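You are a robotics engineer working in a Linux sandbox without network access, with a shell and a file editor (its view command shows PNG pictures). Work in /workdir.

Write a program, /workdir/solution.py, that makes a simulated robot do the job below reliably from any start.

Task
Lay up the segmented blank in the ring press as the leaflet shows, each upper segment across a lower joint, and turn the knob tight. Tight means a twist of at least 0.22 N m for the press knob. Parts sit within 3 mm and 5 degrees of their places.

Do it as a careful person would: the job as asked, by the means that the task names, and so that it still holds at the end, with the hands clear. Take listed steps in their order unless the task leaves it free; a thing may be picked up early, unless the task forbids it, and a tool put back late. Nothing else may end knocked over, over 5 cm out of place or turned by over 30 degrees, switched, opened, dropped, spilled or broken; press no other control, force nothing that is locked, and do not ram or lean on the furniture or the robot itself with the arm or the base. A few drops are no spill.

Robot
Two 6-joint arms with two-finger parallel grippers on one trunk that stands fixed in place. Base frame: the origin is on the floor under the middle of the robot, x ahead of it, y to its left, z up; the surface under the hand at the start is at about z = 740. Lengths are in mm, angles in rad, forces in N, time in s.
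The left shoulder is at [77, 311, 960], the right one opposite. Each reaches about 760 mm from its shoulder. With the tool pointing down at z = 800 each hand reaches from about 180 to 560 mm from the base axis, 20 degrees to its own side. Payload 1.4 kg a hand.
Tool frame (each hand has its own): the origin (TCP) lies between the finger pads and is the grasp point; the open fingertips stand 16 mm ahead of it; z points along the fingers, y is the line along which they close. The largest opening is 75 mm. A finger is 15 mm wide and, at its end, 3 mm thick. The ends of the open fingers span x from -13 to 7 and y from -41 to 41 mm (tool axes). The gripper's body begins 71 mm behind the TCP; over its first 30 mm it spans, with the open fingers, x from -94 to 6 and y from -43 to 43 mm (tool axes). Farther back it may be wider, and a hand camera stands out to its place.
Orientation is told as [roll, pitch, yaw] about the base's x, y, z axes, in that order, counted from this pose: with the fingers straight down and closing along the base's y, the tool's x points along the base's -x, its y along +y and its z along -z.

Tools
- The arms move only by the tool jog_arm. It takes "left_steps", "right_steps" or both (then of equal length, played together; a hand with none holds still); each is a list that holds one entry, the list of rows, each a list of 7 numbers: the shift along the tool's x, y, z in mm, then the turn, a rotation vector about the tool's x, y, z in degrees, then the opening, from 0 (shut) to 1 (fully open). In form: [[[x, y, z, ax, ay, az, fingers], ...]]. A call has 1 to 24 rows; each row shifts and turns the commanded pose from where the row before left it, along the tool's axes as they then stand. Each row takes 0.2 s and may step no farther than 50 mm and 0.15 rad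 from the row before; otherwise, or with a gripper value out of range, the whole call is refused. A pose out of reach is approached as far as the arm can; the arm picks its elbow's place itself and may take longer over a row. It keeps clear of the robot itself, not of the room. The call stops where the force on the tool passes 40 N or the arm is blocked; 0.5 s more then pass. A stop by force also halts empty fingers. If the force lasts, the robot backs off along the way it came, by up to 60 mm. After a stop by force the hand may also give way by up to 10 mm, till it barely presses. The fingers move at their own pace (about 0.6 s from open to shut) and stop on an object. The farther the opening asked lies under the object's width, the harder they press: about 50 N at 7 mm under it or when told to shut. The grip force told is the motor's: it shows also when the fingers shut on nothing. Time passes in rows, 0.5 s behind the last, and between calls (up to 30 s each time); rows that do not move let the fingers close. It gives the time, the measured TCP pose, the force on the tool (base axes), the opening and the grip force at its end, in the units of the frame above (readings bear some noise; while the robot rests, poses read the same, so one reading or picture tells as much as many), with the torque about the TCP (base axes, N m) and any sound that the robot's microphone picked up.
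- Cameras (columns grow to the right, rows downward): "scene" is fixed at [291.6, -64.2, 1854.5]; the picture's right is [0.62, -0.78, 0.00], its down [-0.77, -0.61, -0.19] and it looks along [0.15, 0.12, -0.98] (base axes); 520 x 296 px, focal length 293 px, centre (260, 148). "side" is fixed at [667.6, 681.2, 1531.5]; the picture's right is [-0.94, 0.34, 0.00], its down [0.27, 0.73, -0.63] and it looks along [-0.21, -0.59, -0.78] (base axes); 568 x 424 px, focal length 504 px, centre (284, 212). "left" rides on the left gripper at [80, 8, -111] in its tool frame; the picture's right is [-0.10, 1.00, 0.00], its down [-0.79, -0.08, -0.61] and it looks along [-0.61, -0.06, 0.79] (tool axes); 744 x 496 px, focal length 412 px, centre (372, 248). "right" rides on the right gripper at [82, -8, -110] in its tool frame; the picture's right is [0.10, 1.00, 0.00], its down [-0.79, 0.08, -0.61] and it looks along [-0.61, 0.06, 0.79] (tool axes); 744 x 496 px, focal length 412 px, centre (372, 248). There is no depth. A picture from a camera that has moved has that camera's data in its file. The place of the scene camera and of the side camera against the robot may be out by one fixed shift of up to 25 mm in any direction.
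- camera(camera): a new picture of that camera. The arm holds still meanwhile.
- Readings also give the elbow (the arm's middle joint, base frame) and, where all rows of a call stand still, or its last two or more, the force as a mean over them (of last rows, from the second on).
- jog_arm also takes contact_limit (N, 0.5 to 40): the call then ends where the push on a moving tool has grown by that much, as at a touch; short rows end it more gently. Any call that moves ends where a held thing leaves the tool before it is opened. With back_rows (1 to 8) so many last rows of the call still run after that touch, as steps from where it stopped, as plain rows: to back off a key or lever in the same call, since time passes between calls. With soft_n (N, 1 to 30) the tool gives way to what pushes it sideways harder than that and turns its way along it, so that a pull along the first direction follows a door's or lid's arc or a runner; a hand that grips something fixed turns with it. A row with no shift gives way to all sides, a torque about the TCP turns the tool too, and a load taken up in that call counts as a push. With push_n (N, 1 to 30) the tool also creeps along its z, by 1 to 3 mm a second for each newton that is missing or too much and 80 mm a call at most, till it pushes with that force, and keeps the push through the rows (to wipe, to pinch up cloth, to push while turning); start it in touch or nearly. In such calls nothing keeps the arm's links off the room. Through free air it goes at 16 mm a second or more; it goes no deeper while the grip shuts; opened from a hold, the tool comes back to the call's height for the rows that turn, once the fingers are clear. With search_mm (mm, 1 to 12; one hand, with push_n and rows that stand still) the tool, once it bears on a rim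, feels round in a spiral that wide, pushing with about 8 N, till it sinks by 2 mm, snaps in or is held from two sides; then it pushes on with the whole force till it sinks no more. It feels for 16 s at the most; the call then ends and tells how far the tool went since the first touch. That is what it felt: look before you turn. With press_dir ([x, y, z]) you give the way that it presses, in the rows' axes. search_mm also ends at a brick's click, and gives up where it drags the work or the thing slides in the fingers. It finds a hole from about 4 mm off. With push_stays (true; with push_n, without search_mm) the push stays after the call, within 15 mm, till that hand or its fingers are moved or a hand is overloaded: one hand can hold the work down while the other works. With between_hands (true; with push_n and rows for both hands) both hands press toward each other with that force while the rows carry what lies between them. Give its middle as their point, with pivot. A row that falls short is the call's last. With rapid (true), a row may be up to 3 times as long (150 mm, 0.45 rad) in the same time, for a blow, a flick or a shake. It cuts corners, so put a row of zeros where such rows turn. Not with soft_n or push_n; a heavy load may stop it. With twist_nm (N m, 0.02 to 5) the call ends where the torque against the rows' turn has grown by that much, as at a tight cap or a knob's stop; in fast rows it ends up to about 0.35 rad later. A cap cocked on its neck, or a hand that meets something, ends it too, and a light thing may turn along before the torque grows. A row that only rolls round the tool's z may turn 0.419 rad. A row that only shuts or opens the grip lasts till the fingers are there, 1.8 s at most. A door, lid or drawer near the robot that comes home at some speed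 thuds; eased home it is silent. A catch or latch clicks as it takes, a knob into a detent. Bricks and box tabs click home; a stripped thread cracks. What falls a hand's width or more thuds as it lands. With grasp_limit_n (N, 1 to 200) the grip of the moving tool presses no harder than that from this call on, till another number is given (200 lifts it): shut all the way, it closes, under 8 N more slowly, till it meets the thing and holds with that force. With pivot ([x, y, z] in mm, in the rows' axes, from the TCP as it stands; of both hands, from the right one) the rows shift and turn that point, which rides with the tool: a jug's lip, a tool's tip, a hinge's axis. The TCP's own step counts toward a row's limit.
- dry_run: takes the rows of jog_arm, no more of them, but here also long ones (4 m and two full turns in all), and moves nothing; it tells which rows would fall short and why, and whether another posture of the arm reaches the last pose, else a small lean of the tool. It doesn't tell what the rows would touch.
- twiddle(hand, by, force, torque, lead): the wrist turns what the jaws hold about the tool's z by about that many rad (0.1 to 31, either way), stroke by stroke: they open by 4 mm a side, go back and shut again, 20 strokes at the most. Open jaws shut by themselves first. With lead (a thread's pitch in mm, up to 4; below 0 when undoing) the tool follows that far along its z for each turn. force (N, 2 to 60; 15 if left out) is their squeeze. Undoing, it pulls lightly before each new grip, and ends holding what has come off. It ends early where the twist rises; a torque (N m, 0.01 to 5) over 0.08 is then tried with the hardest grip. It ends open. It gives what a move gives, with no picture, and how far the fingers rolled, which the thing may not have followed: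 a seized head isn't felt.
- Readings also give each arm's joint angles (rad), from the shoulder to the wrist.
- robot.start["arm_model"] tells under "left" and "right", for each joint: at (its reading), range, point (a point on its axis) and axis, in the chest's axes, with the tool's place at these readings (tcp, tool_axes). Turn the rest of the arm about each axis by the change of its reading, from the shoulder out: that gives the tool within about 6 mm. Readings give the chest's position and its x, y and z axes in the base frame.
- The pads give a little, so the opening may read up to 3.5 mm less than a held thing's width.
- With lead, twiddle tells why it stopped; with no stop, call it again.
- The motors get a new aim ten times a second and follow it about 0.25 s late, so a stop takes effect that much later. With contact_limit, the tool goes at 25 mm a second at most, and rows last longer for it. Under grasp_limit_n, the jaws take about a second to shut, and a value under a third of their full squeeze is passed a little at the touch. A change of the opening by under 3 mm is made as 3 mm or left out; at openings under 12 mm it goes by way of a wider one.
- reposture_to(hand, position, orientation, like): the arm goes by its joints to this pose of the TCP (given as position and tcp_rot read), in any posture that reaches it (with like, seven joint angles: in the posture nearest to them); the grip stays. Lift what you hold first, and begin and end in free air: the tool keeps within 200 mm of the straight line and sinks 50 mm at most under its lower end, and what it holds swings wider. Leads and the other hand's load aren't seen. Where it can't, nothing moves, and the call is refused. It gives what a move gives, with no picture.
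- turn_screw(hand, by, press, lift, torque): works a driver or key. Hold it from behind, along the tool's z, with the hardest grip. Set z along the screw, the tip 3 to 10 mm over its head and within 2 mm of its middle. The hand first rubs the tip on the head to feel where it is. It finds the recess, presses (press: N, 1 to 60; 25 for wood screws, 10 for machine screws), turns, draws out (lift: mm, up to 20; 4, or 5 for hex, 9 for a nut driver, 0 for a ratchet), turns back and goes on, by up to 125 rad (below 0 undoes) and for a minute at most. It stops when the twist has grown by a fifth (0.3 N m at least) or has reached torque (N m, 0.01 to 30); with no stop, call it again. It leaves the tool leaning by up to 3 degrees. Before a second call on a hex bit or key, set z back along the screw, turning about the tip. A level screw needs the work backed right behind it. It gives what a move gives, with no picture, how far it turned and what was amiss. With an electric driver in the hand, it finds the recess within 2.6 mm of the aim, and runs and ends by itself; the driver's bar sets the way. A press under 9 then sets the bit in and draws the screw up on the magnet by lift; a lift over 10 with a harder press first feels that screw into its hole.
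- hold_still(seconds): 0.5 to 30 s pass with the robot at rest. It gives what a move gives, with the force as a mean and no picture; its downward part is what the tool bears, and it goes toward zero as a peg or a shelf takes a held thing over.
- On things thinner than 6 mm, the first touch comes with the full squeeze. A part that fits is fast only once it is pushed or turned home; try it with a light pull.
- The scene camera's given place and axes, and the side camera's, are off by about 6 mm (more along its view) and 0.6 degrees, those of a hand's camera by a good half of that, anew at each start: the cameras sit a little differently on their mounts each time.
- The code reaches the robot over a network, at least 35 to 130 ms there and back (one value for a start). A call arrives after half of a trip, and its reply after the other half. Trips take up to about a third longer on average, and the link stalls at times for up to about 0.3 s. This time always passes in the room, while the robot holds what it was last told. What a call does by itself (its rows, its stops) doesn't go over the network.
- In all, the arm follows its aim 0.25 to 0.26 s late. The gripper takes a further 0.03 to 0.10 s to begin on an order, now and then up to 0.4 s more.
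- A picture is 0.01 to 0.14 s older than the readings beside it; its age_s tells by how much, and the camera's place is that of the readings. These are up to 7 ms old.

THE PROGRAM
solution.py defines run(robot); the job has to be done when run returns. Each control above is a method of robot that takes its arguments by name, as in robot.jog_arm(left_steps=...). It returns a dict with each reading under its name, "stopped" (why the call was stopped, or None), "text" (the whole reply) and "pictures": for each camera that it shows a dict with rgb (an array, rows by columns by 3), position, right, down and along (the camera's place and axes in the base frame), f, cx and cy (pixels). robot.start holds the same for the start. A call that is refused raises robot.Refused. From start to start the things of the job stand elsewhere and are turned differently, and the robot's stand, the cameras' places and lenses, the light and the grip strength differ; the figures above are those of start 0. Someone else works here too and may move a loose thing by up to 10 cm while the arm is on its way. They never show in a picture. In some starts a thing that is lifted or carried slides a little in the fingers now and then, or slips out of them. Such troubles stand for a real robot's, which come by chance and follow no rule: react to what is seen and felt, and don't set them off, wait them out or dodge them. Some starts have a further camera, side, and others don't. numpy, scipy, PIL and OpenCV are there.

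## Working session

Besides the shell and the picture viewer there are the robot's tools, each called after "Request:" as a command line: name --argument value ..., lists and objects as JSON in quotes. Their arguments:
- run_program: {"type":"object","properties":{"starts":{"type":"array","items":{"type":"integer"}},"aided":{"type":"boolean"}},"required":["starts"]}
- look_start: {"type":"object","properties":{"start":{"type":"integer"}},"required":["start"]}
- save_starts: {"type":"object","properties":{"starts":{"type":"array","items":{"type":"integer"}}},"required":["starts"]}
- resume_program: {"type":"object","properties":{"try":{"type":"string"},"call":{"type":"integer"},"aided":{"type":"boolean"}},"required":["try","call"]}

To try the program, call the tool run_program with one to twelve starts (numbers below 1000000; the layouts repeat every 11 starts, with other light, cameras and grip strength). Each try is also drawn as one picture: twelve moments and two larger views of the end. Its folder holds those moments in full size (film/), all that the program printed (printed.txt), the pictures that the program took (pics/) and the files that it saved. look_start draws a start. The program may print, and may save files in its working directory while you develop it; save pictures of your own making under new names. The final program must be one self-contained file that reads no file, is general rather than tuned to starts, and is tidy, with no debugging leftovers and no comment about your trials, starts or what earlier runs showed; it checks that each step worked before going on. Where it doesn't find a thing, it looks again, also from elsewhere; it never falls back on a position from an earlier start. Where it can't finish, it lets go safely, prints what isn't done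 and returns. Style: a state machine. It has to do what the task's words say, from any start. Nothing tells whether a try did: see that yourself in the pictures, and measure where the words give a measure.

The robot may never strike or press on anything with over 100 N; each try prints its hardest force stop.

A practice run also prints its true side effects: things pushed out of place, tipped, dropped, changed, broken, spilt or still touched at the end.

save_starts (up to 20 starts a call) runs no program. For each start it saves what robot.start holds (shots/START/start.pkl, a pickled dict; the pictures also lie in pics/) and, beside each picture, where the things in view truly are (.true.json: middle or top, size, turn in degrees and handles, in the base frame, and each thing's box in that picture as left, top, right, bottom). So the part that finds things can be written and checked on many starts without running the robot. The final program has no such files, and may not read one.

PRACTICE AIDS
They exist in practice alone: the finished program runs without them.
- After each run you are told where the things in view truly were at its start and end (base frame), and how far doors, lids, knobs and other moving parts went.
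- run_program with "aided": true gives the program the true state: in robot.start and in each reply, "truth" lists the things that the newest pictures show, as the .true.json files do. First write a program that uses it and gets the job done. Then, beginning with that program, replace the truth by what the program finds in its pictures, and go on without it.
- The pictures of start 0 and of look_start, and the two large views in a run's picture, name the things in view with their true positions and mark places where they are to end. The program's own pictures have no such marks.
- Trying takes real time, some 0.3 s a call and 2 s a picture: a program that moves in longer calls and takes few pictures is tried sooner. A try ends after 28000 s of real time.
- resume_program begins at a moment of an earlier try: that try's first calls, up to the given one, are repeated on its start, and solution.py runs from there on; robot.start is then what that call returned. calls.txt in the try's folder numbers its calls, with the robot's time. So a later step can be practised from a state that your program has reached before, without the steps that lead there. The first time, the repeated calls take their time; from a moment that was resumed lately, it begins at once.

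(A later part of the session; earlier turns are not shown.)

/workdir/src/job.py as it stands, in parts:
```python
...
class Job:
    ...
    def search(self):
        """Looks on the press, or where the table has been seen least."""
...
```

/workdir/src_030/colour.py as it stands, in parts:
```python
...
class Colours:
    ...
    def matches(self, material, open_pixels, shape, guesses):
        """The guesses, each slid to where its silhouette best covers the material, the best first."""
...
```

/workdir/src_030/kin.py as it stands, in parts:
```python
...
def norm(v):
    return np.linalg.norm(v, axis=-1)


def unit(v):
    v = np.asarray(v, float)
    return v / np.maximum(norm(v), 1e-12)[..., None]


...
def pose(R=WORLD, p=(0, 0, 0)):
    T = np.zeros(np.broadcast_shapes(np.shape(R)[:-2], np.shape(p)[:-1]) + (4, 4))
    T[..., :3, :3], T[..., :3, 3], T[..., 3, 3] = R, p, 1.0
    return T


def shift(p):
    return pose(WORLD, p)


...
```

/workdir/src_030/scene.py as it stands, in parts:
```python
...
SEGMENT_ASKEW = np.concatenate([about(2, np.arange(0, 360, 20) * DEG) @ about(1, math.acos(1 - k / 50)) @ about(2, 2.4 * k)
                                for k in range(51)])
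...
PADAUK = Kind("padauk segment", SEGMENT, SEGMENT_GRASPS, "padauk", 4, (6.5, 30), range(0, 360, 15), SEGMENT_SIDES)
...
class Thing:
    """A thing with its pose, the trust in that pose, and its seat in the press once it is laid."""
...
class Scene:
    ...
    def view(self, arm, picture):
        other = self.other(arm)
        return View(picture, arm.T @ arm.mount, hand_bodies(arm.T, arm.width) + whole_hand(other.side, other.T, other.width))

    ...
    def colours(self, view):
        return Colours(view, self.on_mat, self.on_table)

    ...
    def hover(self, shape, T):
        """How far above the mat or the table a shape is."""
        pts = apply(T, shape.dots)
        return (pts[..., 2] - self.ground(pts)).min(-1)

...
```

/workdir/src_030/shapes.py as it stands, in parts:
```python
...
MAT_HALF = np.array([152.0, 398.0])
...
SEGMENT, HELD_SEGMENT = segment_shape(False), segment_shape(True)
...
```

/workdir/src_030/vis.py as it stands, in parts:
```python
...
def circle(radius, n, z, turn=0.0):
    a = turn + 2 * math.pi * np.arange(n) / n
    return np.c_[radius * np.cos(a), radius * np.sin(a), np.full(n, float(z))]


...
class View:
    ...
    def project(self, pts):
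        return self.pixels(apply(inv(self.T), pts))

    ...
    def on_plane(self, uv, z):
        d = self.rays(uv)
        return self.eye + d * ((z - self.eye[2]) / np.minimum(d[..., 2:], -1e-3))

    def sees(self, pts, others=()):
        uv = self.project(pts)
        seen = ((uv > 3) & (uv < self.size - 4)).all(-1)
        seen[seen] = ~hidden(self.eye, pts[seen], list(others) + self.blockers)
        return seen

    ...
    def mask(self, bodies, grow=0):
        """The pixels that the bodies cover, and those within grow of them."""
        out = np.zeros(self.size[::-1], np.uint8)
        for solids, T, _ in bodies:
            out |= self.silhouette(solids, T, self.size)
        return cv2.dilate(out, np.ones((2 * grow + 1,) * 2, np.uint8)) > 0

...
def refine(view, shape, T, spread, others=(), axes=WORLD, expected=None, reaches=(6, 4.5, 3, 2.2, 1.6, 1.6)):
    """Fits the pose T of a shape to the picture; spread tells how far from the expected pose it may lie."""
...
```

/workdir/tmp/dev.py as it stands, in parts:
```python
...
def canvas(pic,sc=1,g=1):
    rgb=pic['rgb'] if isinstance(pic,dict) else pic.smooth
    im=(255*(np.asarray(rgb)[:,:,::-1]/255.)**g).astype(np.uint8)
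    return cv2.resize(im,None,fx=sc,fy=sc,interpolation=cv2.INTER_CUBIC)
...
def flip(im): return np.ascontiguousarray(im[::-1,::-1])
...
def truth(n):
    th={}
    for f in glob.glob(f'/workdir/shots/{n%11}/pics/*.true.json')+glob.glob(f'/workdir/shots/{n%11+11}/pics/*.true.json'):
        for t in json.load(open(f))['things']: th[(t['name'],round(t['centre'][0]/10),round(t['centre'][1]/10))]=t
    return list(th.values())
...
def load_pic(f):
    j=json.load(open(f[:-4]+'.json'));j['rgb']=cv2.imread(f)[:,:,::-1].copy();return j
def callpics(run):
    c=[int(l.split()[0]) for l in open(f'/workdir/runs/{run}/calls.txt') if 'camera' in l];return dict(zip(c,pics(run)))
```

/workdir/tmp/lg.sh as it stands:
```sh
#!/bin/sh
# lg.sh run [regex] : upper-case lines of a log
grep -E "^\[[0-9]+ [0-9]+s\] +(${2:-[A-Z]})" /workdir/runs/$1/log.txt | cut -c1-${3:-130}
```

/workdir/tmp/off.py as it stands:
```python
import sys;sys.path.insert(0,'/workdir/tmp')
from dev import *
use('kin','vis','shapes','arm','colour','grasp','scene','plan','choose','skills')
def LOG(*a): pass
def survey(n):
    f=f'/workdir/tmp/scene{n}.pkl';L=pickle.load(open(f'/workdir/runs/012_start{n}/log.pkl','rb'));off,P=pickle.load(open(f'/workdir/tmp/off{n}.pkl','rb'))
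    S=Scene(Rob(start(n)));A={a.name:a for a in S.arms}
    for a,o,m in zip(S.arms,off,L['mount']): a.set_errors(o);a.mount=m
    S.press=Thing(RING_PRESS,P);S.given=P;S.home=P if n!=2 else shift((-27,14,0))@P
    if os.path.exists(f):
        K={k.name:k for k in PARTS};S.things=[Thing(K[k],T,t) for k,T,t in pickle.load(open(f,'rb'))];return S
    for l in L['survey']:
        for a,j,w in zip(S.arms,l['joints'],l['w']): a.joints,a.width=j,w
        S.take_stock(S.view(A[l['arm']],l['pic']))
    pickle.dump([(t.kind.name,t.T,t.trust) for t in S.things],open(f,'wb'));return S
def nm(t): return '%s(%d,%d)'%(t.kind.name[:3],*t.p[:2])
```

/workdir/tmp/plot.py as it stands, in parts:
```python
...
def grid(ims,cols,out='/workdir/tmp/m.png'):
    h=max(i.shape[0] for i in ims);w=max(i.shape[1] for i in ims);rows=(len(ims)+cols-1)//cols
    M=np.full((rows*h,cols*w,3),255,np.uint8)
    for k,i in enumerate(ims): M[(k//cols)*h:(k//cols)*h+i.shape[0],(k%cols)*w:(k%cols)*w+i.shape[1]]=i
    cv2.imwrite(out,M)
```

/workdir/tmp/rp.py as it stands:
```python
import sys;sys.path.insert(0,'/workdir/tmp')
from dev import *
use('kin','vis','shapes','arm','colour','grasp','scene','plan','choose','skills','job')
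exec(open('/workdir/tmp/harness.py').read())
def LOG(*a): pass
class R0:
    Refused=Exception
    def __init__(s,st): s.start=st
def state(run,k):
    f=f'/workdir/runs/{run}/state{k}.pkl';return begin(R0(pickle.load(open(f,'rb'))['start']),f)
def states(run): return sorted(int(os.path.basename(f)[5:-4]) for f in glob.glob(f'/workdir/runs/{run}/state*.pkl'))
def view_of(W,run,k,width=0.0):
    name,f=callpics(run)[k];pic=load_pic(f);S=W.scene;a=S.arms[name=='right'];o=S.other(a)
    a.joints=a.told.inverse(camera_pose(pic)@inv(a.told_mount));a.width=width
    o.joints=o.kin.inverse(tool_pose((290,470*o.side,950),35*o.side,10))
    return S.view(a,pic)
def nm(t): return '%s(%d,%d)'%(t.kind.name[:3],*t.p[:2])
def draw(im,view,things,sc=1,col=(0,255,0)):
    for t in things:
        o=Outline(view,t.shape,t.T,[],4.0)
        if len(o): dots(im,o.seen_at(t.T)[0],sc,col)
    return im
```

```bash
cd /workdir && ls shots | tr '\n' ' '; cat tmp/sv.py; cat tmp/k7.py; cat src/colour.py; grep -n -E "^\[(4[5-9]|5[0-9]|12[7-9]|13[0-9]|14[0-9]) " runs/021_start22/log.txt | cut -c1-140 | grep -v saved | head -50
```

```text
0 1 10 11 12 13 14 15 16 17 18 19 2 3 4 5 6 7 8 9 import sys,cv2;sys.path.insert(0,'/workdir/tmp')
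from plot import grid
# sv.py run:call ... [crop=x0,y0,x1,y1] [sc=..]
crop=(258,150,858,600);sc=1;cols=2;ims=[]
for a in sys.argv[1:]:
    if a.startswith('crop='): crop=tuple(map(int,a[5:].split(',')))
    elif a.startswith('sc='): sc=float(a[3:])
    elif a.startswith('cols='): cols=int(a[5:])
    else:
        r,ks=a.split(':')
        for k in ks.split(','):
            im=cv2.imread(f'/workdir/runs/{r}/v{int(k):04d}.jpg')[crop[1]:crop[3],crop[0]:crop[2]]
            im=(255*(im/255.)**.75).astype('uint8');im=cv2.resize(im,None,fx=sc,fy=sc,interpolation=cv2.INTER_AREA);cv2.putText(im,f'{r[-6:]}:{k}',(4,16),0,.5,(0,255,255));ims.append(im)
grid(ims,cols)
from rp import *
import sys
run=sys.argv[1];ims=[];cp=callpics(run)
for k in map(int,sys.argv[2].split(',')):
    k=min(cp,key=lambda c:abs(c-k));im=flip(canvas(load_pic(cp[k][1]),1,.8))[170:496,90:654];cv2.putText(im,str(k),(4,16),0,.6,(0,255,255),2);ims.append(im)
grid(ims,3)


# --------------------------------------------------------------------------- things from colours

class Colours:
    """Which pixels of a view have the colour of each material."""
    TABLE_TONE = np.array([0.095, 0.03, 0.68])

    def __init__(self, view, on_mat, on_table):
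        logs = np.log(cv2.GaussianBlur(view.smooth, (0, 0), 0.8) + 4)
        tones = np.dstack([logs[..., 0] - logs[..., 1], logs[..., 1] - logs[..., 2], logs[..., 1]])
        grid = np.mgrid[420:720:15, -460:620:15, MAT_Z:MAT_Z + 1].reshape(3, -1).T
        grid = grid[on_mat(grid, 15) & view.sees(grid)]
        if len(grid) > 30:
            mat = view.sample(tones, view.project(grid))
            mat = np.median(mat[mat[:, 2] <= np.percentile(mat[:, 2], 60)], axis=0)
        else:
            mat = np.median(tones[~view.mask(view.blockers, 6)], axis=0) - self.TABLE_TONE
        red, yellow, _ = np.moveaxis(tones - mat - self.TABLE_TONE, -1, 0)
        light = tones[..., 2] - mat[2]
        coarse = np.dstack(np.meshgrid(*(np.arange(1.5, n, 4) for n in view.size)))
        over_mat, over_table = (cv2.resize(m.astype(np.uint8), tuple(view.size.tolist())) > 0 for m in (
            on_mat(view.on_plane(coarse, MAT_Z), 4), on_table(view.on_plane(coarse, MAT_Z + 26))))
        padauk = red - 0.5 * yellow > 0.42
        walnut = (red > 0.15) & (red - 0.8 * yellow > 0.04) & ~padauk
        pale = ((yellow - 0.5 * red > 0.035) & (light > -0.3) & (red > -0.055)) | (over_mat & (light > 0.35))
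        black = (light < -0.4) & (red < 0.12) & (red > -0.2)
        self.view, self.free = view, over_table & ~view.mask(view.blockers, 6)
        self.creaminess = light - 2 * (red + yellow)
        self.masks = {"walnut": walnut, "padauk": padauk, "pale": pale & ~walnut & ~padauk, "black": black}

    def plain(self, region):
        """The pixels of a region of tan wood that are not as creamy as maple."""
        usual = np.median(self.creaminess[region]) if region.any() else 0.0
        return region & (self.creaminess < usual + 0.27)

    def patches(self, material, open_pixels, radii):
        """The middles, on the table, of patches of the material whose inner circle has a radius in the range (mm)."""
        mask = cv2.medianBlur((self.masks[material] & open_pixels).astype(np.uint8), 5)
        depth = cv2.distanceTransform(mask, cv2.DIST_L2, 5)
        v, u = np.nonzero((depth > 4) & (depth == cv2.dilate(depth, np.ones((21, 21), np.uint8))))
        spots = []
        for radius, uv in sorted(zip(depth[v, u].tolist(), np.c_[u, v].tolist()), reverse=True):
            spot = self.view.on_plane(uv, MAT_Z + 12)
            radius /= self.view.scale_at(spot)
            if radii[0] < radius < radii[1] and norm(spot - self.view.eye) < 600:
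                if all(norm(spot - other) > 2 * radii[0] for other in spots):
                    spots.append(spot)
        return spots

    def shares(self, material, open_pixels, body):
        """How much of the body's picture, and of the fringe around it, has the colour of the material."""
        covered = self.view.mask([body])
        fringe = self.view.mask([body], 9) & ~self.view.mask([body], 3)
        return [(m & open_pixels & self.masks[material]).sum() / ((m & open_pixels).sum() + 10) for m in (covered, fringe)]

    def matches(self, material, open_pixels, shape, guesses):
        """The guesses, each slid to where its silhouette best covers the material, the best first."""
        view, middle = self.view, apply(guesses[0], shape.middle)
        scale = min(1.0, 22 / (shape.radius * view.scale_at(middle)))
        warp = np.c_[np.eye(2) * scale, 50 - view.project(middle) * scale]
        votes = np.where(open_pixels, np.where(self.masks[material], 1.0, -1.0), -0.2).astype(np.float32)
        votes = cv2.warpAffine(votes, warp, (101, 101), borderValue=-0.2)
        ranked = []
        for T in guesses:
            stamp = view.silhouette(shape.solids, T, (61, 61), view.project(middle) - 30 / scale, scale)
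            _, score, _, at = cv2.minMaxLoc(cv2.matchTemplate(votes, stamp.astype(np.float32), cv2.TM_CCORR))
            ranked.append((score, view.slid(shape, T, (np.array(at) - 20) / scale)))
        return [T for _, T in sorted(ranked, key=lambda entry: -entry[0])]
4:[48 106s] FOUND 16 ['maple segment']
5:[48 106s] state choose
7:[48 106s] state search
8:[51 114s] SEARCH []
9:[51 114s] state choose
11:[51 114s] state pick
12:[51 114s] pick map [505. -47. 777.] left 15 None
13:[54 123s] refit q0.42 s0.66 d[  8.6   0.9 -11.4  -3.6  -2.2   7.2]
14:[54 123s] TROUBLE the maple segment is not where it was
15:[54 123s] state recover
16:[55 125s] state look_again
17:[58 130s] press q0.90 s0.97 d[ 0.1 -0.2  0.3  0.  -0.1  0. ]
18:[58 130s] state choose
20:[58 130s] state pick
21:[58 130s] pick wal [417. -33. 759.] right 15 None
59:[127 276s] TIPPED (array([ 3.6, -1.1, -5.5]), 6)
60:[127 276s] STAGED wal [371. 125. 757.]
61:[127 276s] state choose
63:[127 276s] state rake
64:[127 276s] TROUBLE the maple segment is out of reach
65:[127 276s] state recover
66:[127 276s] state look_again
67:[132 292s] press q0.89 s0.96 d[ 1.6  1.3  0.2 -0.2 -0.2 -0. ]
68:[132 292s] state choose
70:[132 292s] state rake
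71:[132 292s] RAKE map [715.  41. 757.] 1 left [-76. -31.] 58
72:[135 300s] refit q0.82 s0.93 d[ 0.6 -0.8  1.5 -0.7 -0.8 -0.6]
73:[144 320s]   NOW (array([-45.5, -28.1,   2.3]), 0)
74:[144 320s] state choose
76:[144 320s] state rake
77:[144 320s] RAKE map [724. 125. 779.] 69 left [-14.  34.] 58
78:[147 328s] refit q0.24 s0.82 d[-2.2  5.7  2.1  1.3  1.5  0.3]
79:[147 328s] TROUBLE the maple segment is not where it was
80:[147 328s] state recover
81:[148 330s] state look_again
```

View /workdir/runs/021_start22/film.png

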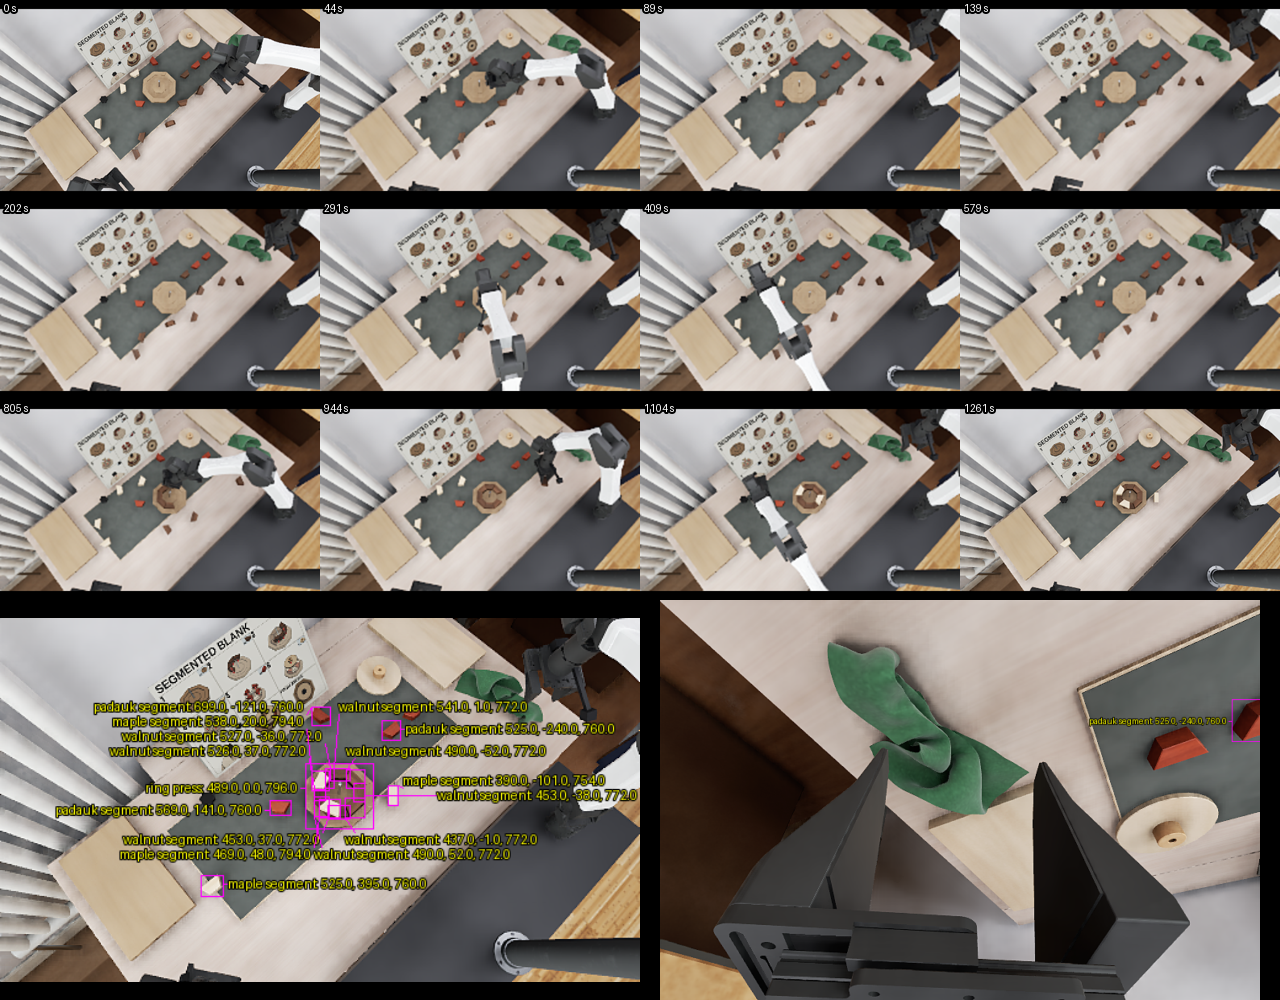

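```bash
cd /workdir && cat tmp/u8.py; cat tmp/dev.py | head -60; python3 - <<'EOF'
import sys;sys.path.insert(0,'/workdir/tmp')
from rp import *
W=state('021_start22',48);S=W.scene
print([nm(t) for t in S.things], S.home[:3,3], MAT_HALF)
cp=callpics('021_start22');ims=[]
p=np.array([525,395,760.])
for k in sorted(cp):
    if 25<k<=48:
        v=view_of(W,'021_start22',k);uv=v.project(p)
        if v.sees(p[None])[0]:
            print(k,cp[k][0],uv,norm(p-v.eye));im=canvas(load_pic(cp[k][1]),1,.8);draw(im,v,S.things);ims.append(flip(im))
grid(ims,2)
EOF
```

```text
from off import *
import off
for n in map(int,sys.argv[1:]):
    f=f'/workdir/tmp/scene{n}.pkl'
    if os.path.exists(f): os.remove(f)
    seen=[];old=Scene.detect
    def det(s,c):
        r=old(s,c);seen.extend((t.kind.name,t.p.copy(),t.trust+norm(t.p-c.view.eye)/2500) for t in r);return r
    Scene.detect=det;t0=time.time();S=survey(n);Scene.detect=old
    T=truth(n);pt=[t for t in T if t['name']=='ring press'][0];o=S.home[:2,3]-pt['centre'][:2]
    def d(k,p): return min([norm(p[:2]-o-t['centre'][:2]) for t in T if t['name']==k] or [0])
    good=[q for k,p,q in seen if 'segment' in k and d(k,p)<14];bad=[(k[:3],p[:2].round(),round(q,2)) for k,p,q in seen if 'segment' in k and d(k,p)>=14]
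    print(n,'%.0fs'%(time.time()-t0),[k.name for k in S.missing()],'err',np.round(sorted([d(t.kind.name,t.p) for t in S.things])[-3:],1),'q',np.round(np.percentile(good,[0,10,50]),2),'PK',[round(q,2) for k,p,q in seen if 'segment' not in k],'bad',bad,[nm(t) for t in S.things if not t.upright])
import sys,os,pickle,glob,time,json
sys.path.insert(0,'/workdir/tmp')
from plot import panel,grid
def use(*names):
    g=sys._getframe(1).f_globals
    for n in names: exec(compile(open(f'/workdir/src/{n}.py').read(),f'/workdir/src/{n}.py','exec'),g)
import numpy as np,cv2
np.set_printoptions(precision=2,suppress=True,linewidth=200)
def canvas(pic,sc=1,g=1):
    rgb=pic['rgb'] if isinstance(pic,dict) else pic.smooth
    im=(255*(np.asarray(rgb)[:,:,::-1]/255.)**g).astype(np.uint8)
    return cv2.resize(im,None,fx=sc,fy=sc,interpolation=cv2.INTER_CUBIC)
def dots(im,uv,sc=1,col=(0,255,0),r=1):
    for p in np.reshape(uv,(-1,2)):
        if np.abs(p).max()<5000: cv2.circle(im,tuple(int(round(((x+.5)*sc-.5)*16)) for x in p),int(r*16*.8),col,-1,cv2.LINE_AA,4)
def flip(im): return np.ascontiguousarray(im[::-1,::-1])
class Rob:
    def __init__(s,start): s.start=start
def start(n): return pickle.load(open(f'/workdir/shots/{n}/start.pkl','rb'))
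def truth(n):
    th={}
    for f in glob.glob(f'/workdir/shots/{n%11}/pics/*.true.json')+glob.glob(f'/workdir/shots/{n%11+11}/pics/*.true.json'):
        for t in json.load(open(f))['things']: th[(t['name'],round(t['centre'][0]/10),round(t['centre'][1]/10))]=t
    return list(th.values())
def pics(run):
    out=[]
    for f in sorted(glob.glob(f'/workdir/runs/{run}/pics/*.png'),key=lambda f:int(os.path.basename(f).split('_')[0])):
        b=os.path.basename(f)
        if not b.startswith('000'): out.append((b.split('_')[1][:-4],f))
    return out
def load_pic(f):
    j=json.load(open(f[:-4]+'.json'));j['rgb']=cv2.imread(f)[:,:,::-1].copy();return j
def callpics(run):
    c=[int(l.split()[0]) for l in open(f'/workdir/runs/{run}/calls.txt') if 'camera' in l];return dict(zip(c,pics(run)))
['pad(566,137)', 'pad(699,-82)', 'map(692,144)', 'map(628,364)', 'kno(710,262)', 'wal(377,96)', 'wal(384,320)', 'wal(427,244)', 'wal(396,-148)', 'pla(680,-354)', 'pad(520,-326)', 'pad(520,-242)', 'wal(357,-278)', 'wal(413,-32)', 'wal(291,-355)', 'wal(513,-162)'] [568.   -3.8 749. ] [152. 398.]
26 right [565.9 359.6] 637.0624197713639
28 right [618.5 345.5] 567.0105448573055
```

```bash
cd /workdir && python3 - <<'EOF'
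import sys;sys.path.insert(0,'/workdir/tmp')
from rp import *
W=state('021_start22',48);S=W.scene
cp=callpics('021_start22');ims=[]
p=np.array([525,395,760.])
for k in sorted(cp):
    if 28<k<=51:
        v=view_of(W,'021_start22',k);uv=v.project(p);print(k,cp[k][0],v.eye,uv)
        if cp[k][0]=='left':
            im=canvas(load_pic(cp[k][1]),1,.8);draw(im,v,S.things);cv2.circle(im,tuple(np.clip(uv,-999,999).astype(int).tolist()),12,(0,0,255),2);ims.append(cv2.resize(flip(im),None,fx=.7,fy=.7))
grid(ims,3)
EOF
```

```text
31 left [399.9  54.3 945.3] [1843.9 -433.8]
33 left [432.9 209.3 984.8] [ 938.5 -261.1]
35 left [ 441.1  352.  1011.3] [440.3 -17.5]
37 left [ 253.   349.2 1069.1] [397.8 324. ]
39 left [ 275.1  198.4 1066.6] [792.2 148.9]
42 right [ 441.6 -355.8 1013.1] [1838.8  -15.9]
44 right [ 432.4 -210.9  986.4] [975.6 243.9]
46 right [ 250.4 -212.8 1057.7] [626.1 449.4]
48 right [ 256.8 -355.2 1066.2] [1251.2  253.3]
51 left [332.4  40.9 980.3] [1151.1   86.9]
```

View /workdir/tmp/m.png

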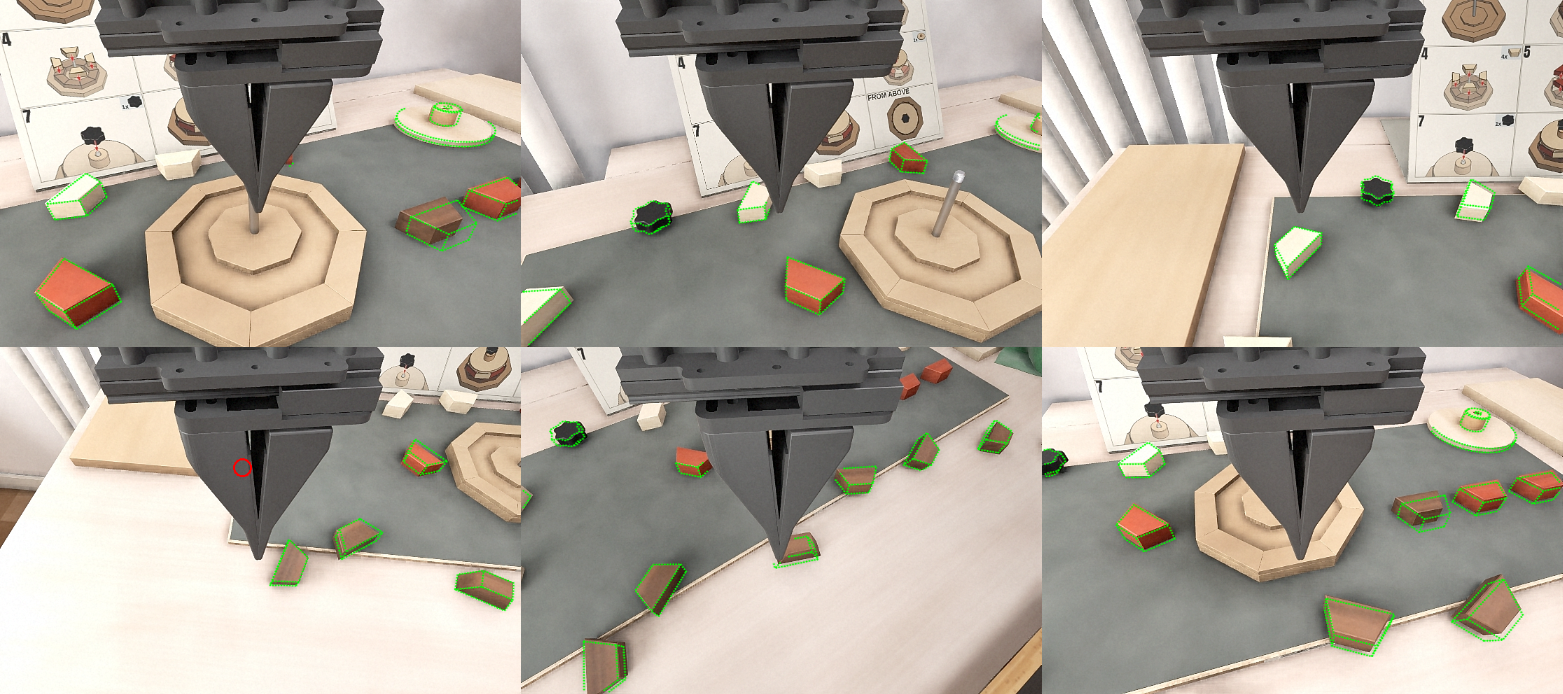

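```bash
cd /workdir && grep -E "^\[(61[5-9]|6[2-6][0-9]) " runs/021_start22/log.txt | cut -c1-120 | grep -v -E "saved|state (choose|recover)" | head -40; python3 tmp/k7.py 021_start22 620,624,634,641,647,651
```

```text
[615 1125s] press q0.86 s0.13 d[-0.2 -0.1  0.3 -0.   0.1 -0. ]
[615 1125s] fits 0.82 [-1.1  0.7 -0.2 -0.  -0.1  0.6] 0.43 [ -0.5   0.3   6.4   1.  -14.4  -0.3]
[615 1125s] laid q0.82 s0.78 d[-1.1  0.7 -0.2 -0.  -0.1  0.6]
[615 1125s] LAID map 10 [-1.1  0.7 -0.2 -0.  -0.1  0.6] True
[616 1127s] state pick
[616 1127s] pick map [ 614. -430.  755.] right 49 None
[620 1136s] refit q0.44 s1.00 d[18.6 -2.8  8.2 -4.1 -2.7  6.6]
[620 1136s] TROUBLE the maple segment is not where it was
[621 1138s] state look_again
[627 1153s] press q0.82 s0.41 d[ 1.1  2.4 -1.2 -0.5 -0.1 -0.2]
[627 1153s] state search
[630 1162s] SEARCH ['maple segment']
[630 1162s] state search
[632 1167s] SEARCH ['maple segment']
[632 1167s] state search
[635 1177s] press q0.85 s0.42 d[ 0.5  0.   0.4  0.3 -0.1 -0. ]
[635 1177s] SEARCH []
[635 1177s] TROUBLE the maple segment on the press cannot be grasped
[635 1177s] state look_again
[637 1184s] press q0.88 s0.50 d[-1.1  1.8  0.5 -0.  -0.   0.3]
[637 1184s] state pick
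[637 1184s] pick map [509. 343. 774.] left 15 None
[641 1195s] refit q0.21 s1.00 d[-4.8 -4.5  2.2 -8.8 -0.  -5. ]
[641 1195s] TROUBLE the maple segment is not where it was
[642 1197s] state look_again
[648 1211s] press q0.87 s0.52 d[ 0.5 -1.5 -1.  -0.2  0.1 -0.3]
[648 1211s] state rake
[648 1211s] RAKE map [409. -27. 783.] 64 right [-22. -53.] 0
[651 1230s] refit q0.53 s0.49 d[ 4.  -9.1 10.5  6.9 -5.3  3.4]
[659 1248s]   NOW (array([-7.9,  2.4, 20.3]), 18)
[659 1248s] state pick
[659 1248s] pick map [401. -24. 803.] right 44 None
[662 1255s] refit q0.45 s1.00 d[  2.  -13.6   3.5  -6.2   2.1   6. ]
[662 1255s] TROUBLE the maple segment is not where it was
```

View /workdir/tmp/m.png

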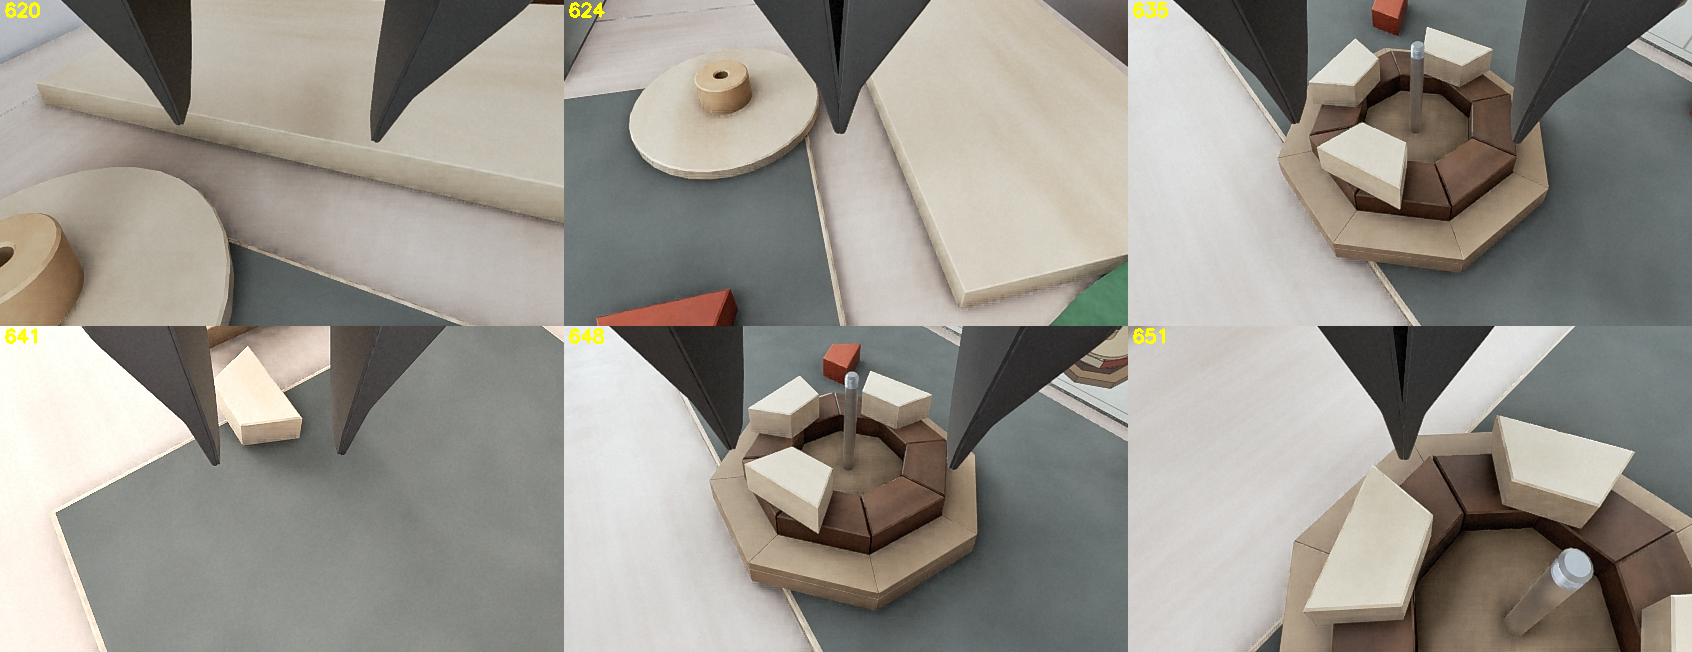

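```bash
cd /workdir
tmp/lg.sh 021_start30 "TROUBLE|STAGED|UNSEATED|RAKE|NOW|LOST|FOUND|TIPPED|pick |DRAWN" 120 | head -60; python3 tmp/k7.py 021_start30 $(grep -E "RAKE pad" runs/021_start30/log.txt | sed -E 's/^\[([0-9]+) .*/\1/' | head -6 | awk '{printf "%s%d", (NR>1?",":""), $1+3}')
```

```text
[48 102s] FOUND 18 []
[48 102s] pick wal [ 398. -118.  751.] left 15 None
[64 132s] STAGED wal [ 345. -114.  754.]
[64 132s] pick wal [437.  -6. 760.] right 14 None
[81 161s] STAGED wal [339.  -7. 752.]
[92 182s] DRAWN [-4.6 -1.1  0.9  0.1 -0.1 -0.6]
[95 186s] pick map [701.  98. 760.] left 29 None
[113 219s] STAGED map [477. 113. 759.]
[113 219s] pick kno [534. 372. 743.] left 47 None
[128 247s] STAGED kno [324. 165. 742.]
[128 247s] pick wal [461. 382. 754.] left 24 None
[146 278s] TIPPED (array([ 1.9,  9.4, -5.9]), 1)
[146 278s] STAGED wal [479. 197. 763.]
[146 278s] RAKE pad [ 742. -110.  755.] 22 right [  0. -50.] 63
[151 294s] TROUBLE the padauk segment is not where it was
[157 305s] RAKE pla [ 724. -379.  749.] 0 right [-45. -45.] 58
[167 330s]   NOW 
[189 381s] RAKE pad [ 736. -112.  757.] 25 right [-12. -30.] 58
[193 393s] TROUBLE the padauk segment is not where it was
[199 405s] RAKE pad [ 742. -110.  757.] 25 right [-20. -48.] 58
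[202 412s] TROUBLE the padauk segment is not where it was
[208 424s] RAKE pad [749. -98. 756.] 10 right [-29. -71.] 58
[212 434s] TROUBLE the padauk segment is not where it was
[218 446s] pick wal [ 298. -341.  750.] right 19 1
[239 483s] pick wal [351. 307. 752.] left 6 2
[266 526s] pick wal [345.  94. 752.] right 6 3
[288 564s] pick wal [ 532. -199.  760.] right 4 4
[314 602s] pick wal [ 470. -440.  760.] right 16 8
[335 637s] pick wal [478. 204. 759.] left 16 5
[363 678s] pick wal [ 340. -112.  751.] left 16 6
[381 703s] pick wal [ 463. -107.  776.] left 18 6
[401 728s] pick wal [339. -10. 751.] right 16 7
[428 777s] pick map [559. 213. 758.] left 6 10
[451 806s] pick map [624. 329. 760.] left 17 11
[475 840s] pick map [582. 117. 759.] left 8 9
[499 876s] pick map [478. 116. 759.] left 5 None
[514 898s] STAGED map [477. 112. 758.]
[514 898s] pick map [477. 112. 758.] right 18 12
[546 953s] pick pad [ 537. -408.  760.] right 5 14
[568 987s] TROUBLE the right arm stopped: stopped in row 3 (right hand): the held thing left the tool; the commanded pos
[599 1063s] UNSEATED 11 [ 0.4 -2.1 -0.1  0.   0.   4.9]
[599 1063s] pick map [455. -86. 794.] right 5 11
[632 1110s] RAKE pad [725. -94. 768.] 83 right [-31. -76.] 58
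[637 1124s] TROUBLE the padauk segment is not where it was
[678 1216s] pick pad [ 533. -284.  759.] right 4 14
[702 1256s] TROUBLE the right arm stopped: stopped in row 3 (right hand): the held thing left the tool; the commanded po
[738 1335s] pick pad [ 296. -199.  755.] right 24 None
[747 1356s] TROUBLE the fingers missed the padauk segment
[788 1451s] pick pad [ 296. -200.  754.] right 36 None
[810 1495s] TIPPED (array([-0.3,  0.7, -4.9]), 2)
[810 1495s] STAGED pad [ 339. -164.  754.]
[810 1495s] pick pad [ 344. -169.  751.] right 7 14
[833 1527s] TROUBLE the right arm stopped: stopped in row 3 (right hand): the held thing left the tool; the commanded po
[874 1619s] pick pad [ 407. -170.  762.] right 25 None
[880 1633s] TROUBLE the fingers missed the padauk segment
[915 1719s] pick pad [ 405. -172.  762.] right 23 None
[934 1756s] TIPPED (array([ 9.9, 15. , -4.8]), 90)
[934 1756s] STAGED pad [ 346. -170.  759.]
[962 1816s] RAKE pad [ 726. -107.  769.] 75 right [-71.  29.] 63
[965 1823s] TROUBLE the padauk segment is not where it was
```

View /workdir/tmp/m.png

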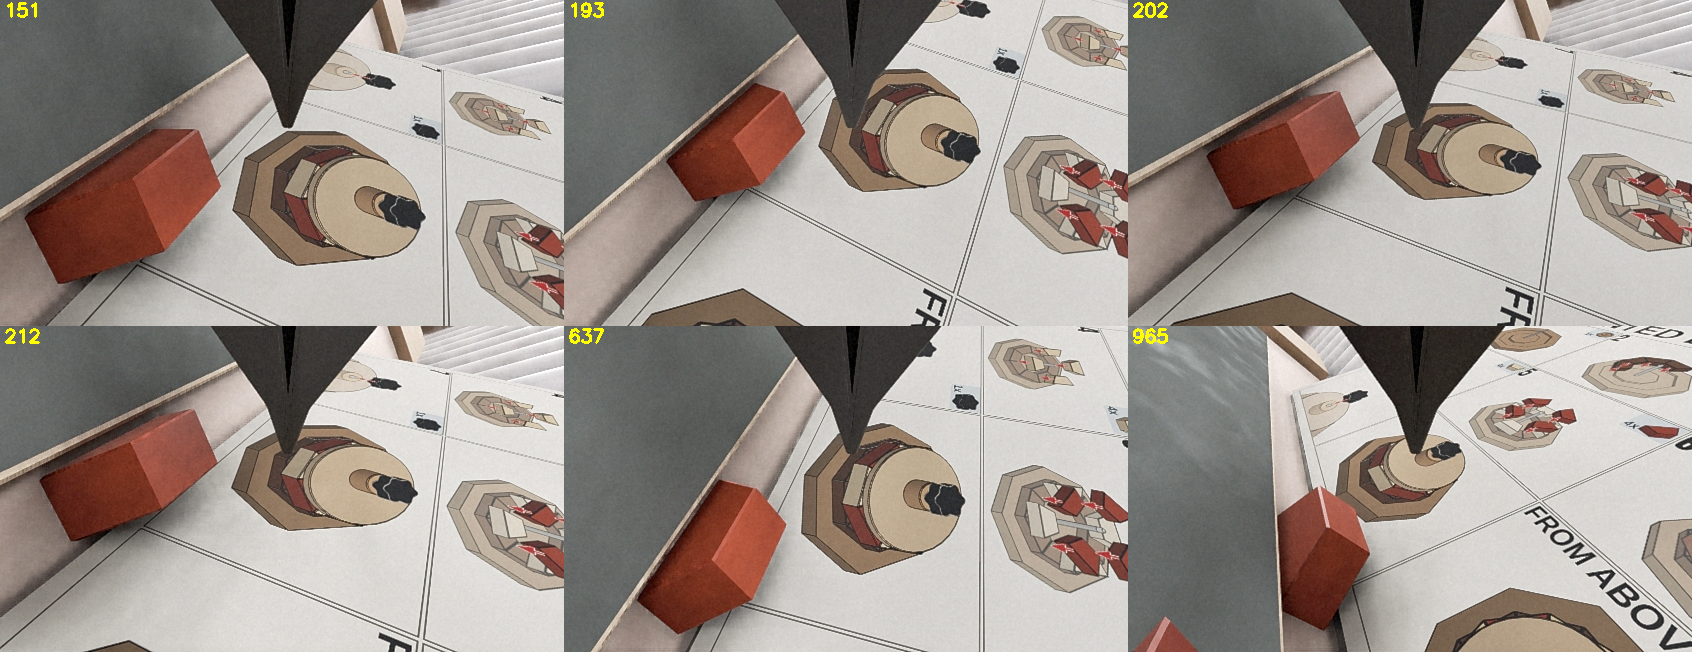

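```bash
cd /workdir && cat src/vis.py | sed -n '/^class Fit/,$p' ; python3 - <<'EOF'
import sys;sys.path.insert(0,'/workdir/tmp')
from rp import *
for n in range(11):
    T=truth(n);pr=[t for t in T if t['name']=='ring press'][0]['centre']
    print(n,pr[:2],[(t['name'][:3]+t['name'][6:9],*map(int,t['centre']),[int(x) for x in t.get('size',[])]) for t in T if ('segment' in t['name'] or 'press p' in t['name'] or 'knob' in t['name']) and 'blank' not in t['name'] and t['centre'][0]>690])
EOF
```

```text
class Fit:
    """A pose found from edges: quality is the share of the seen outline that lies on picture edges."""

    def __init__(self, T, quality=0.0, seen=0.0):
        self.T, self.quality, self.seen = T, quality, seen


def belief(T, spread, axes):
    """Information matrix, in the axes of T, of six standard deviations (mm, degrees) in the given axes."""
    A = np.kron(np.eye(2), axes.T @ T[:3, :3]) / (np.array(spread) * np.repeat([1.0, DEG], 3))[:, None]
    return A.T @ A


def refine(view, shape, T, spread, others=(), axes=WORLD, expected=None, reaches=(6, 4.5, 3, 2.2, 1.6, 1.6)):
    """Fits the pose T of a shape to the picture; spread tells how far from the expected pose it may lie."""
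    expected = T if expected is None else expected
    prior = belief(expected, spread, axes)
    for i, reach in enumerate(reaches):
        if i % 2 == 0:
            outline = Outline(view, shape, T, others)
        if len(outline) < 10:
            return Fit(expected)
        offset, strength = outline.match(T, reach)
        J = outline.slopes(T)
        pull, move = difference(T, expected), np.zeros(6)
        for scale in (0.8 * reach, 0.5 * reach, 0.35 * reach):
            w = strength / (1 + ((offset - J @ move) / scale) ** 2) ** 2
            move = np.linalg.solve(J.T @ (J * w[:, None]) + prior, J.T @ (w * offset) + prior @ pull)
        T = nudged(T, move)
    quality = (strength * np.exp(-0.5 * ((offset - J @ move) / 0.7) ** 2)).sum() / (len(outline) + 3)
    return Fit(rigid(T), float(quality), len(outline) / outline.possible)


def search(view, shape, guesses, reach, spread, others=(), axes=WORLD, keep=3):
    """The best fit, starting from each guess shifted across the picture by up to reach pixels."""
    ranked = []
    for guess in guesses:
        outline = Outline(view, shape, guess, others, 7.0)
        if len(outline) >= 6:
            offset, score = outline.best_shift(guess, reach)
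            ranked.append((score, view.slid(shape, guess, offset), guess))
    ranked.sort(key=lambda entry: -entry[0])
    fits = [refine(view, shape, T, spread, others, axes, guess) for _, T, guess in ranked[:keep]]
    return max(fits, key=lambda fit: fit.quality, default=Fit(guesses[0]))
0 [570.0, 0.0] [('mapseg', 716, 44, 760, [54, 28, 22]), ('mapseg', 695, 149, 760, [54, 28, 22]), ('pad se', 706, -80, 760, [54, 28, 22])]
1 [570.0, -40.0] [('mapseg', 700, 68, 760, [54, 28, 22]), ('mapseg', 703, 237, 760, [54, 28, 22]), ('pad se', 702, -13, 760, [54, 28, 22])]
2 [573.0, 146.0] [('mapseg', 703, 241, 760, [54, 28, 22]), ('pad se', 707, 53, 760, [54, 28, 22])]
3 [570.0, 150.0] [('pad se', 711, 153, 760, [54, 28, 22]), ('pad se', 707, 50, 760, [54, 28, 22])]
4 [567.0, 110.0] [('mapseg', 699, 129, 760, [54, 28, 22]), ('pad se', 703, -9, 760, [54, 28, 22])]
5 [570.0, -50.0] [('pad se', 693, 24, 760, [54, 28, 22]), ('pad se', 707, -121, 760, [54, 28, 22])]
6 [570.0, 50.0] [('mapseg', 714, 235, 760, [54, 28, 22]), ('pad se', 706, 47, 760, [54, 28, 22])]
7 [570.0, -50.0] [('mapseg', 702, 46, 760, [54, 28, 22]), ('mapseg', 700, 218, 760, [54, 28, 22]), ('pad se', 711, -155, 760, [54, 28, 22])]
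8 [570.0, -50.0] [('mapseg', 698, 91, 760, [54, 28, 22]), ('pad se', 740, -106, 754, [54, 28, 22])]
9 [570.0, 0.0] [('mapseg', 714, 70, 760, [54, 28, 22]), ('pad se', 693, -179, 760, [54, 28, 22])]
10 [570.0, 50.0] [('mapseg', 695, 89, 760, [54, 28, 22]), ('pad se', 705, 14, 760, [54, 28, 22])]
```

```bash
cd /workdir && cat > tmp/w1.py <<'EOF'
from rp import *
run='021_start30';W=state(run,146);S=W.scene;cp=callpics(run)
t=[t for t in S.things if t.kind is PADAUK and t.p[0]>720][0]
print('belief',t.p,t.T[:3,:3].round(2).tolist(),S.home[:3,3])
print([x for x in truth(8) if x['centre'][0]>735 and 'padauk' in x['name']][:1])
rng=np.random.default_rng(0);ims=[]
for k in (151,193,202,637,965):
    k=min(cp,key=lambda c:abs(c-k));v=view_of(W,run,k);C=S.colours(v);op=~v.mask(v.blockers,6)
    m=(C.masks['padauk']&op).astype(np.uint8);n,lab,st,cen=cv2.connectedComponentsWithStats(m);i=1+st[1:,4].argmax()
    spot=v.on_plane(cen[i],757);poses=C.matches('padauk',op,SEGMENT,pose(SEGMENT_ASKEW,spot))[:40]
    f=search(v,SEGMENT,[shift(unit(T[:3,3]-v.eye)*d)@T for T in poses for d in (-10,0,10)],9,(10,10,10,12,12,12),keep=20)
    f=refine(v,SEGMENT,f.T,(10,10,10,12,12,12));print(k,round(f.quality,2),f.T[:3,3],f.T[:3,:3].T.round(2).tolist(),S.hover(SEGMENT,f.T))
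    im=canvas(load_pic(cp[k][1]),1,.8);draw(im,v,[Thing(PADAUK,f.T)]);draw(im,v,[t],col=(255,0,0));ims.append(flip(im)[170:496,90:654])
grid(ims,3)
EOF
cd tmp && python3 w1.py
```

```text
belief [ 742.4 -110.5  754.7] [[-0.01, -0.93, 0.38], [1.0, -0.01, 0.0], [0.0, 0.38, 0.93]] [577.3 -43.8 749. ]
[{'name': 'padauk segment', 'centre': [740.0, -106.0, 754.0], 'size': [54.0, 28.0, 22.0], 'yaw': -91.0, 'tilt': 90, 'foot_top_z': [740.0, 768.0]}]
151 0.59 [ 749.  -105.4  747.4] [[0.01, -0.36, -0.93], [0.01, 0.93, -0.36], [1.0, -0.01, 0.01]] -23.096300830941914
193 0.57 [ 748.9 -106.6  748.5] [[0.05, -0.36, -0.93], [0.05, 0.93, -0.36], [1.0, -0.03, 0.06]] -22.428362436401358
202 0.62 [ 749.8 -105.1  747.5] [[-0.04, 0.36, 0.93], [0.07, 0.93, -0.36], [-1.0, 0.05, -0.06]] -23.440404766599386
637 0.55 [ 738.6 -114.8  765. ] [[-0.45, 0.1, 0.89], [-0.89, 0.04, -0.45], [-0.08, -0.99, 0.07]] -6.216291912923339
965 0.44 [ 734.7 -129.8  759.3] [[0.52, 0.66, -0.54], [-0.43, 0.76, 0.49], [0.73, -0.02, 0.68]] -2.93032127526169
```

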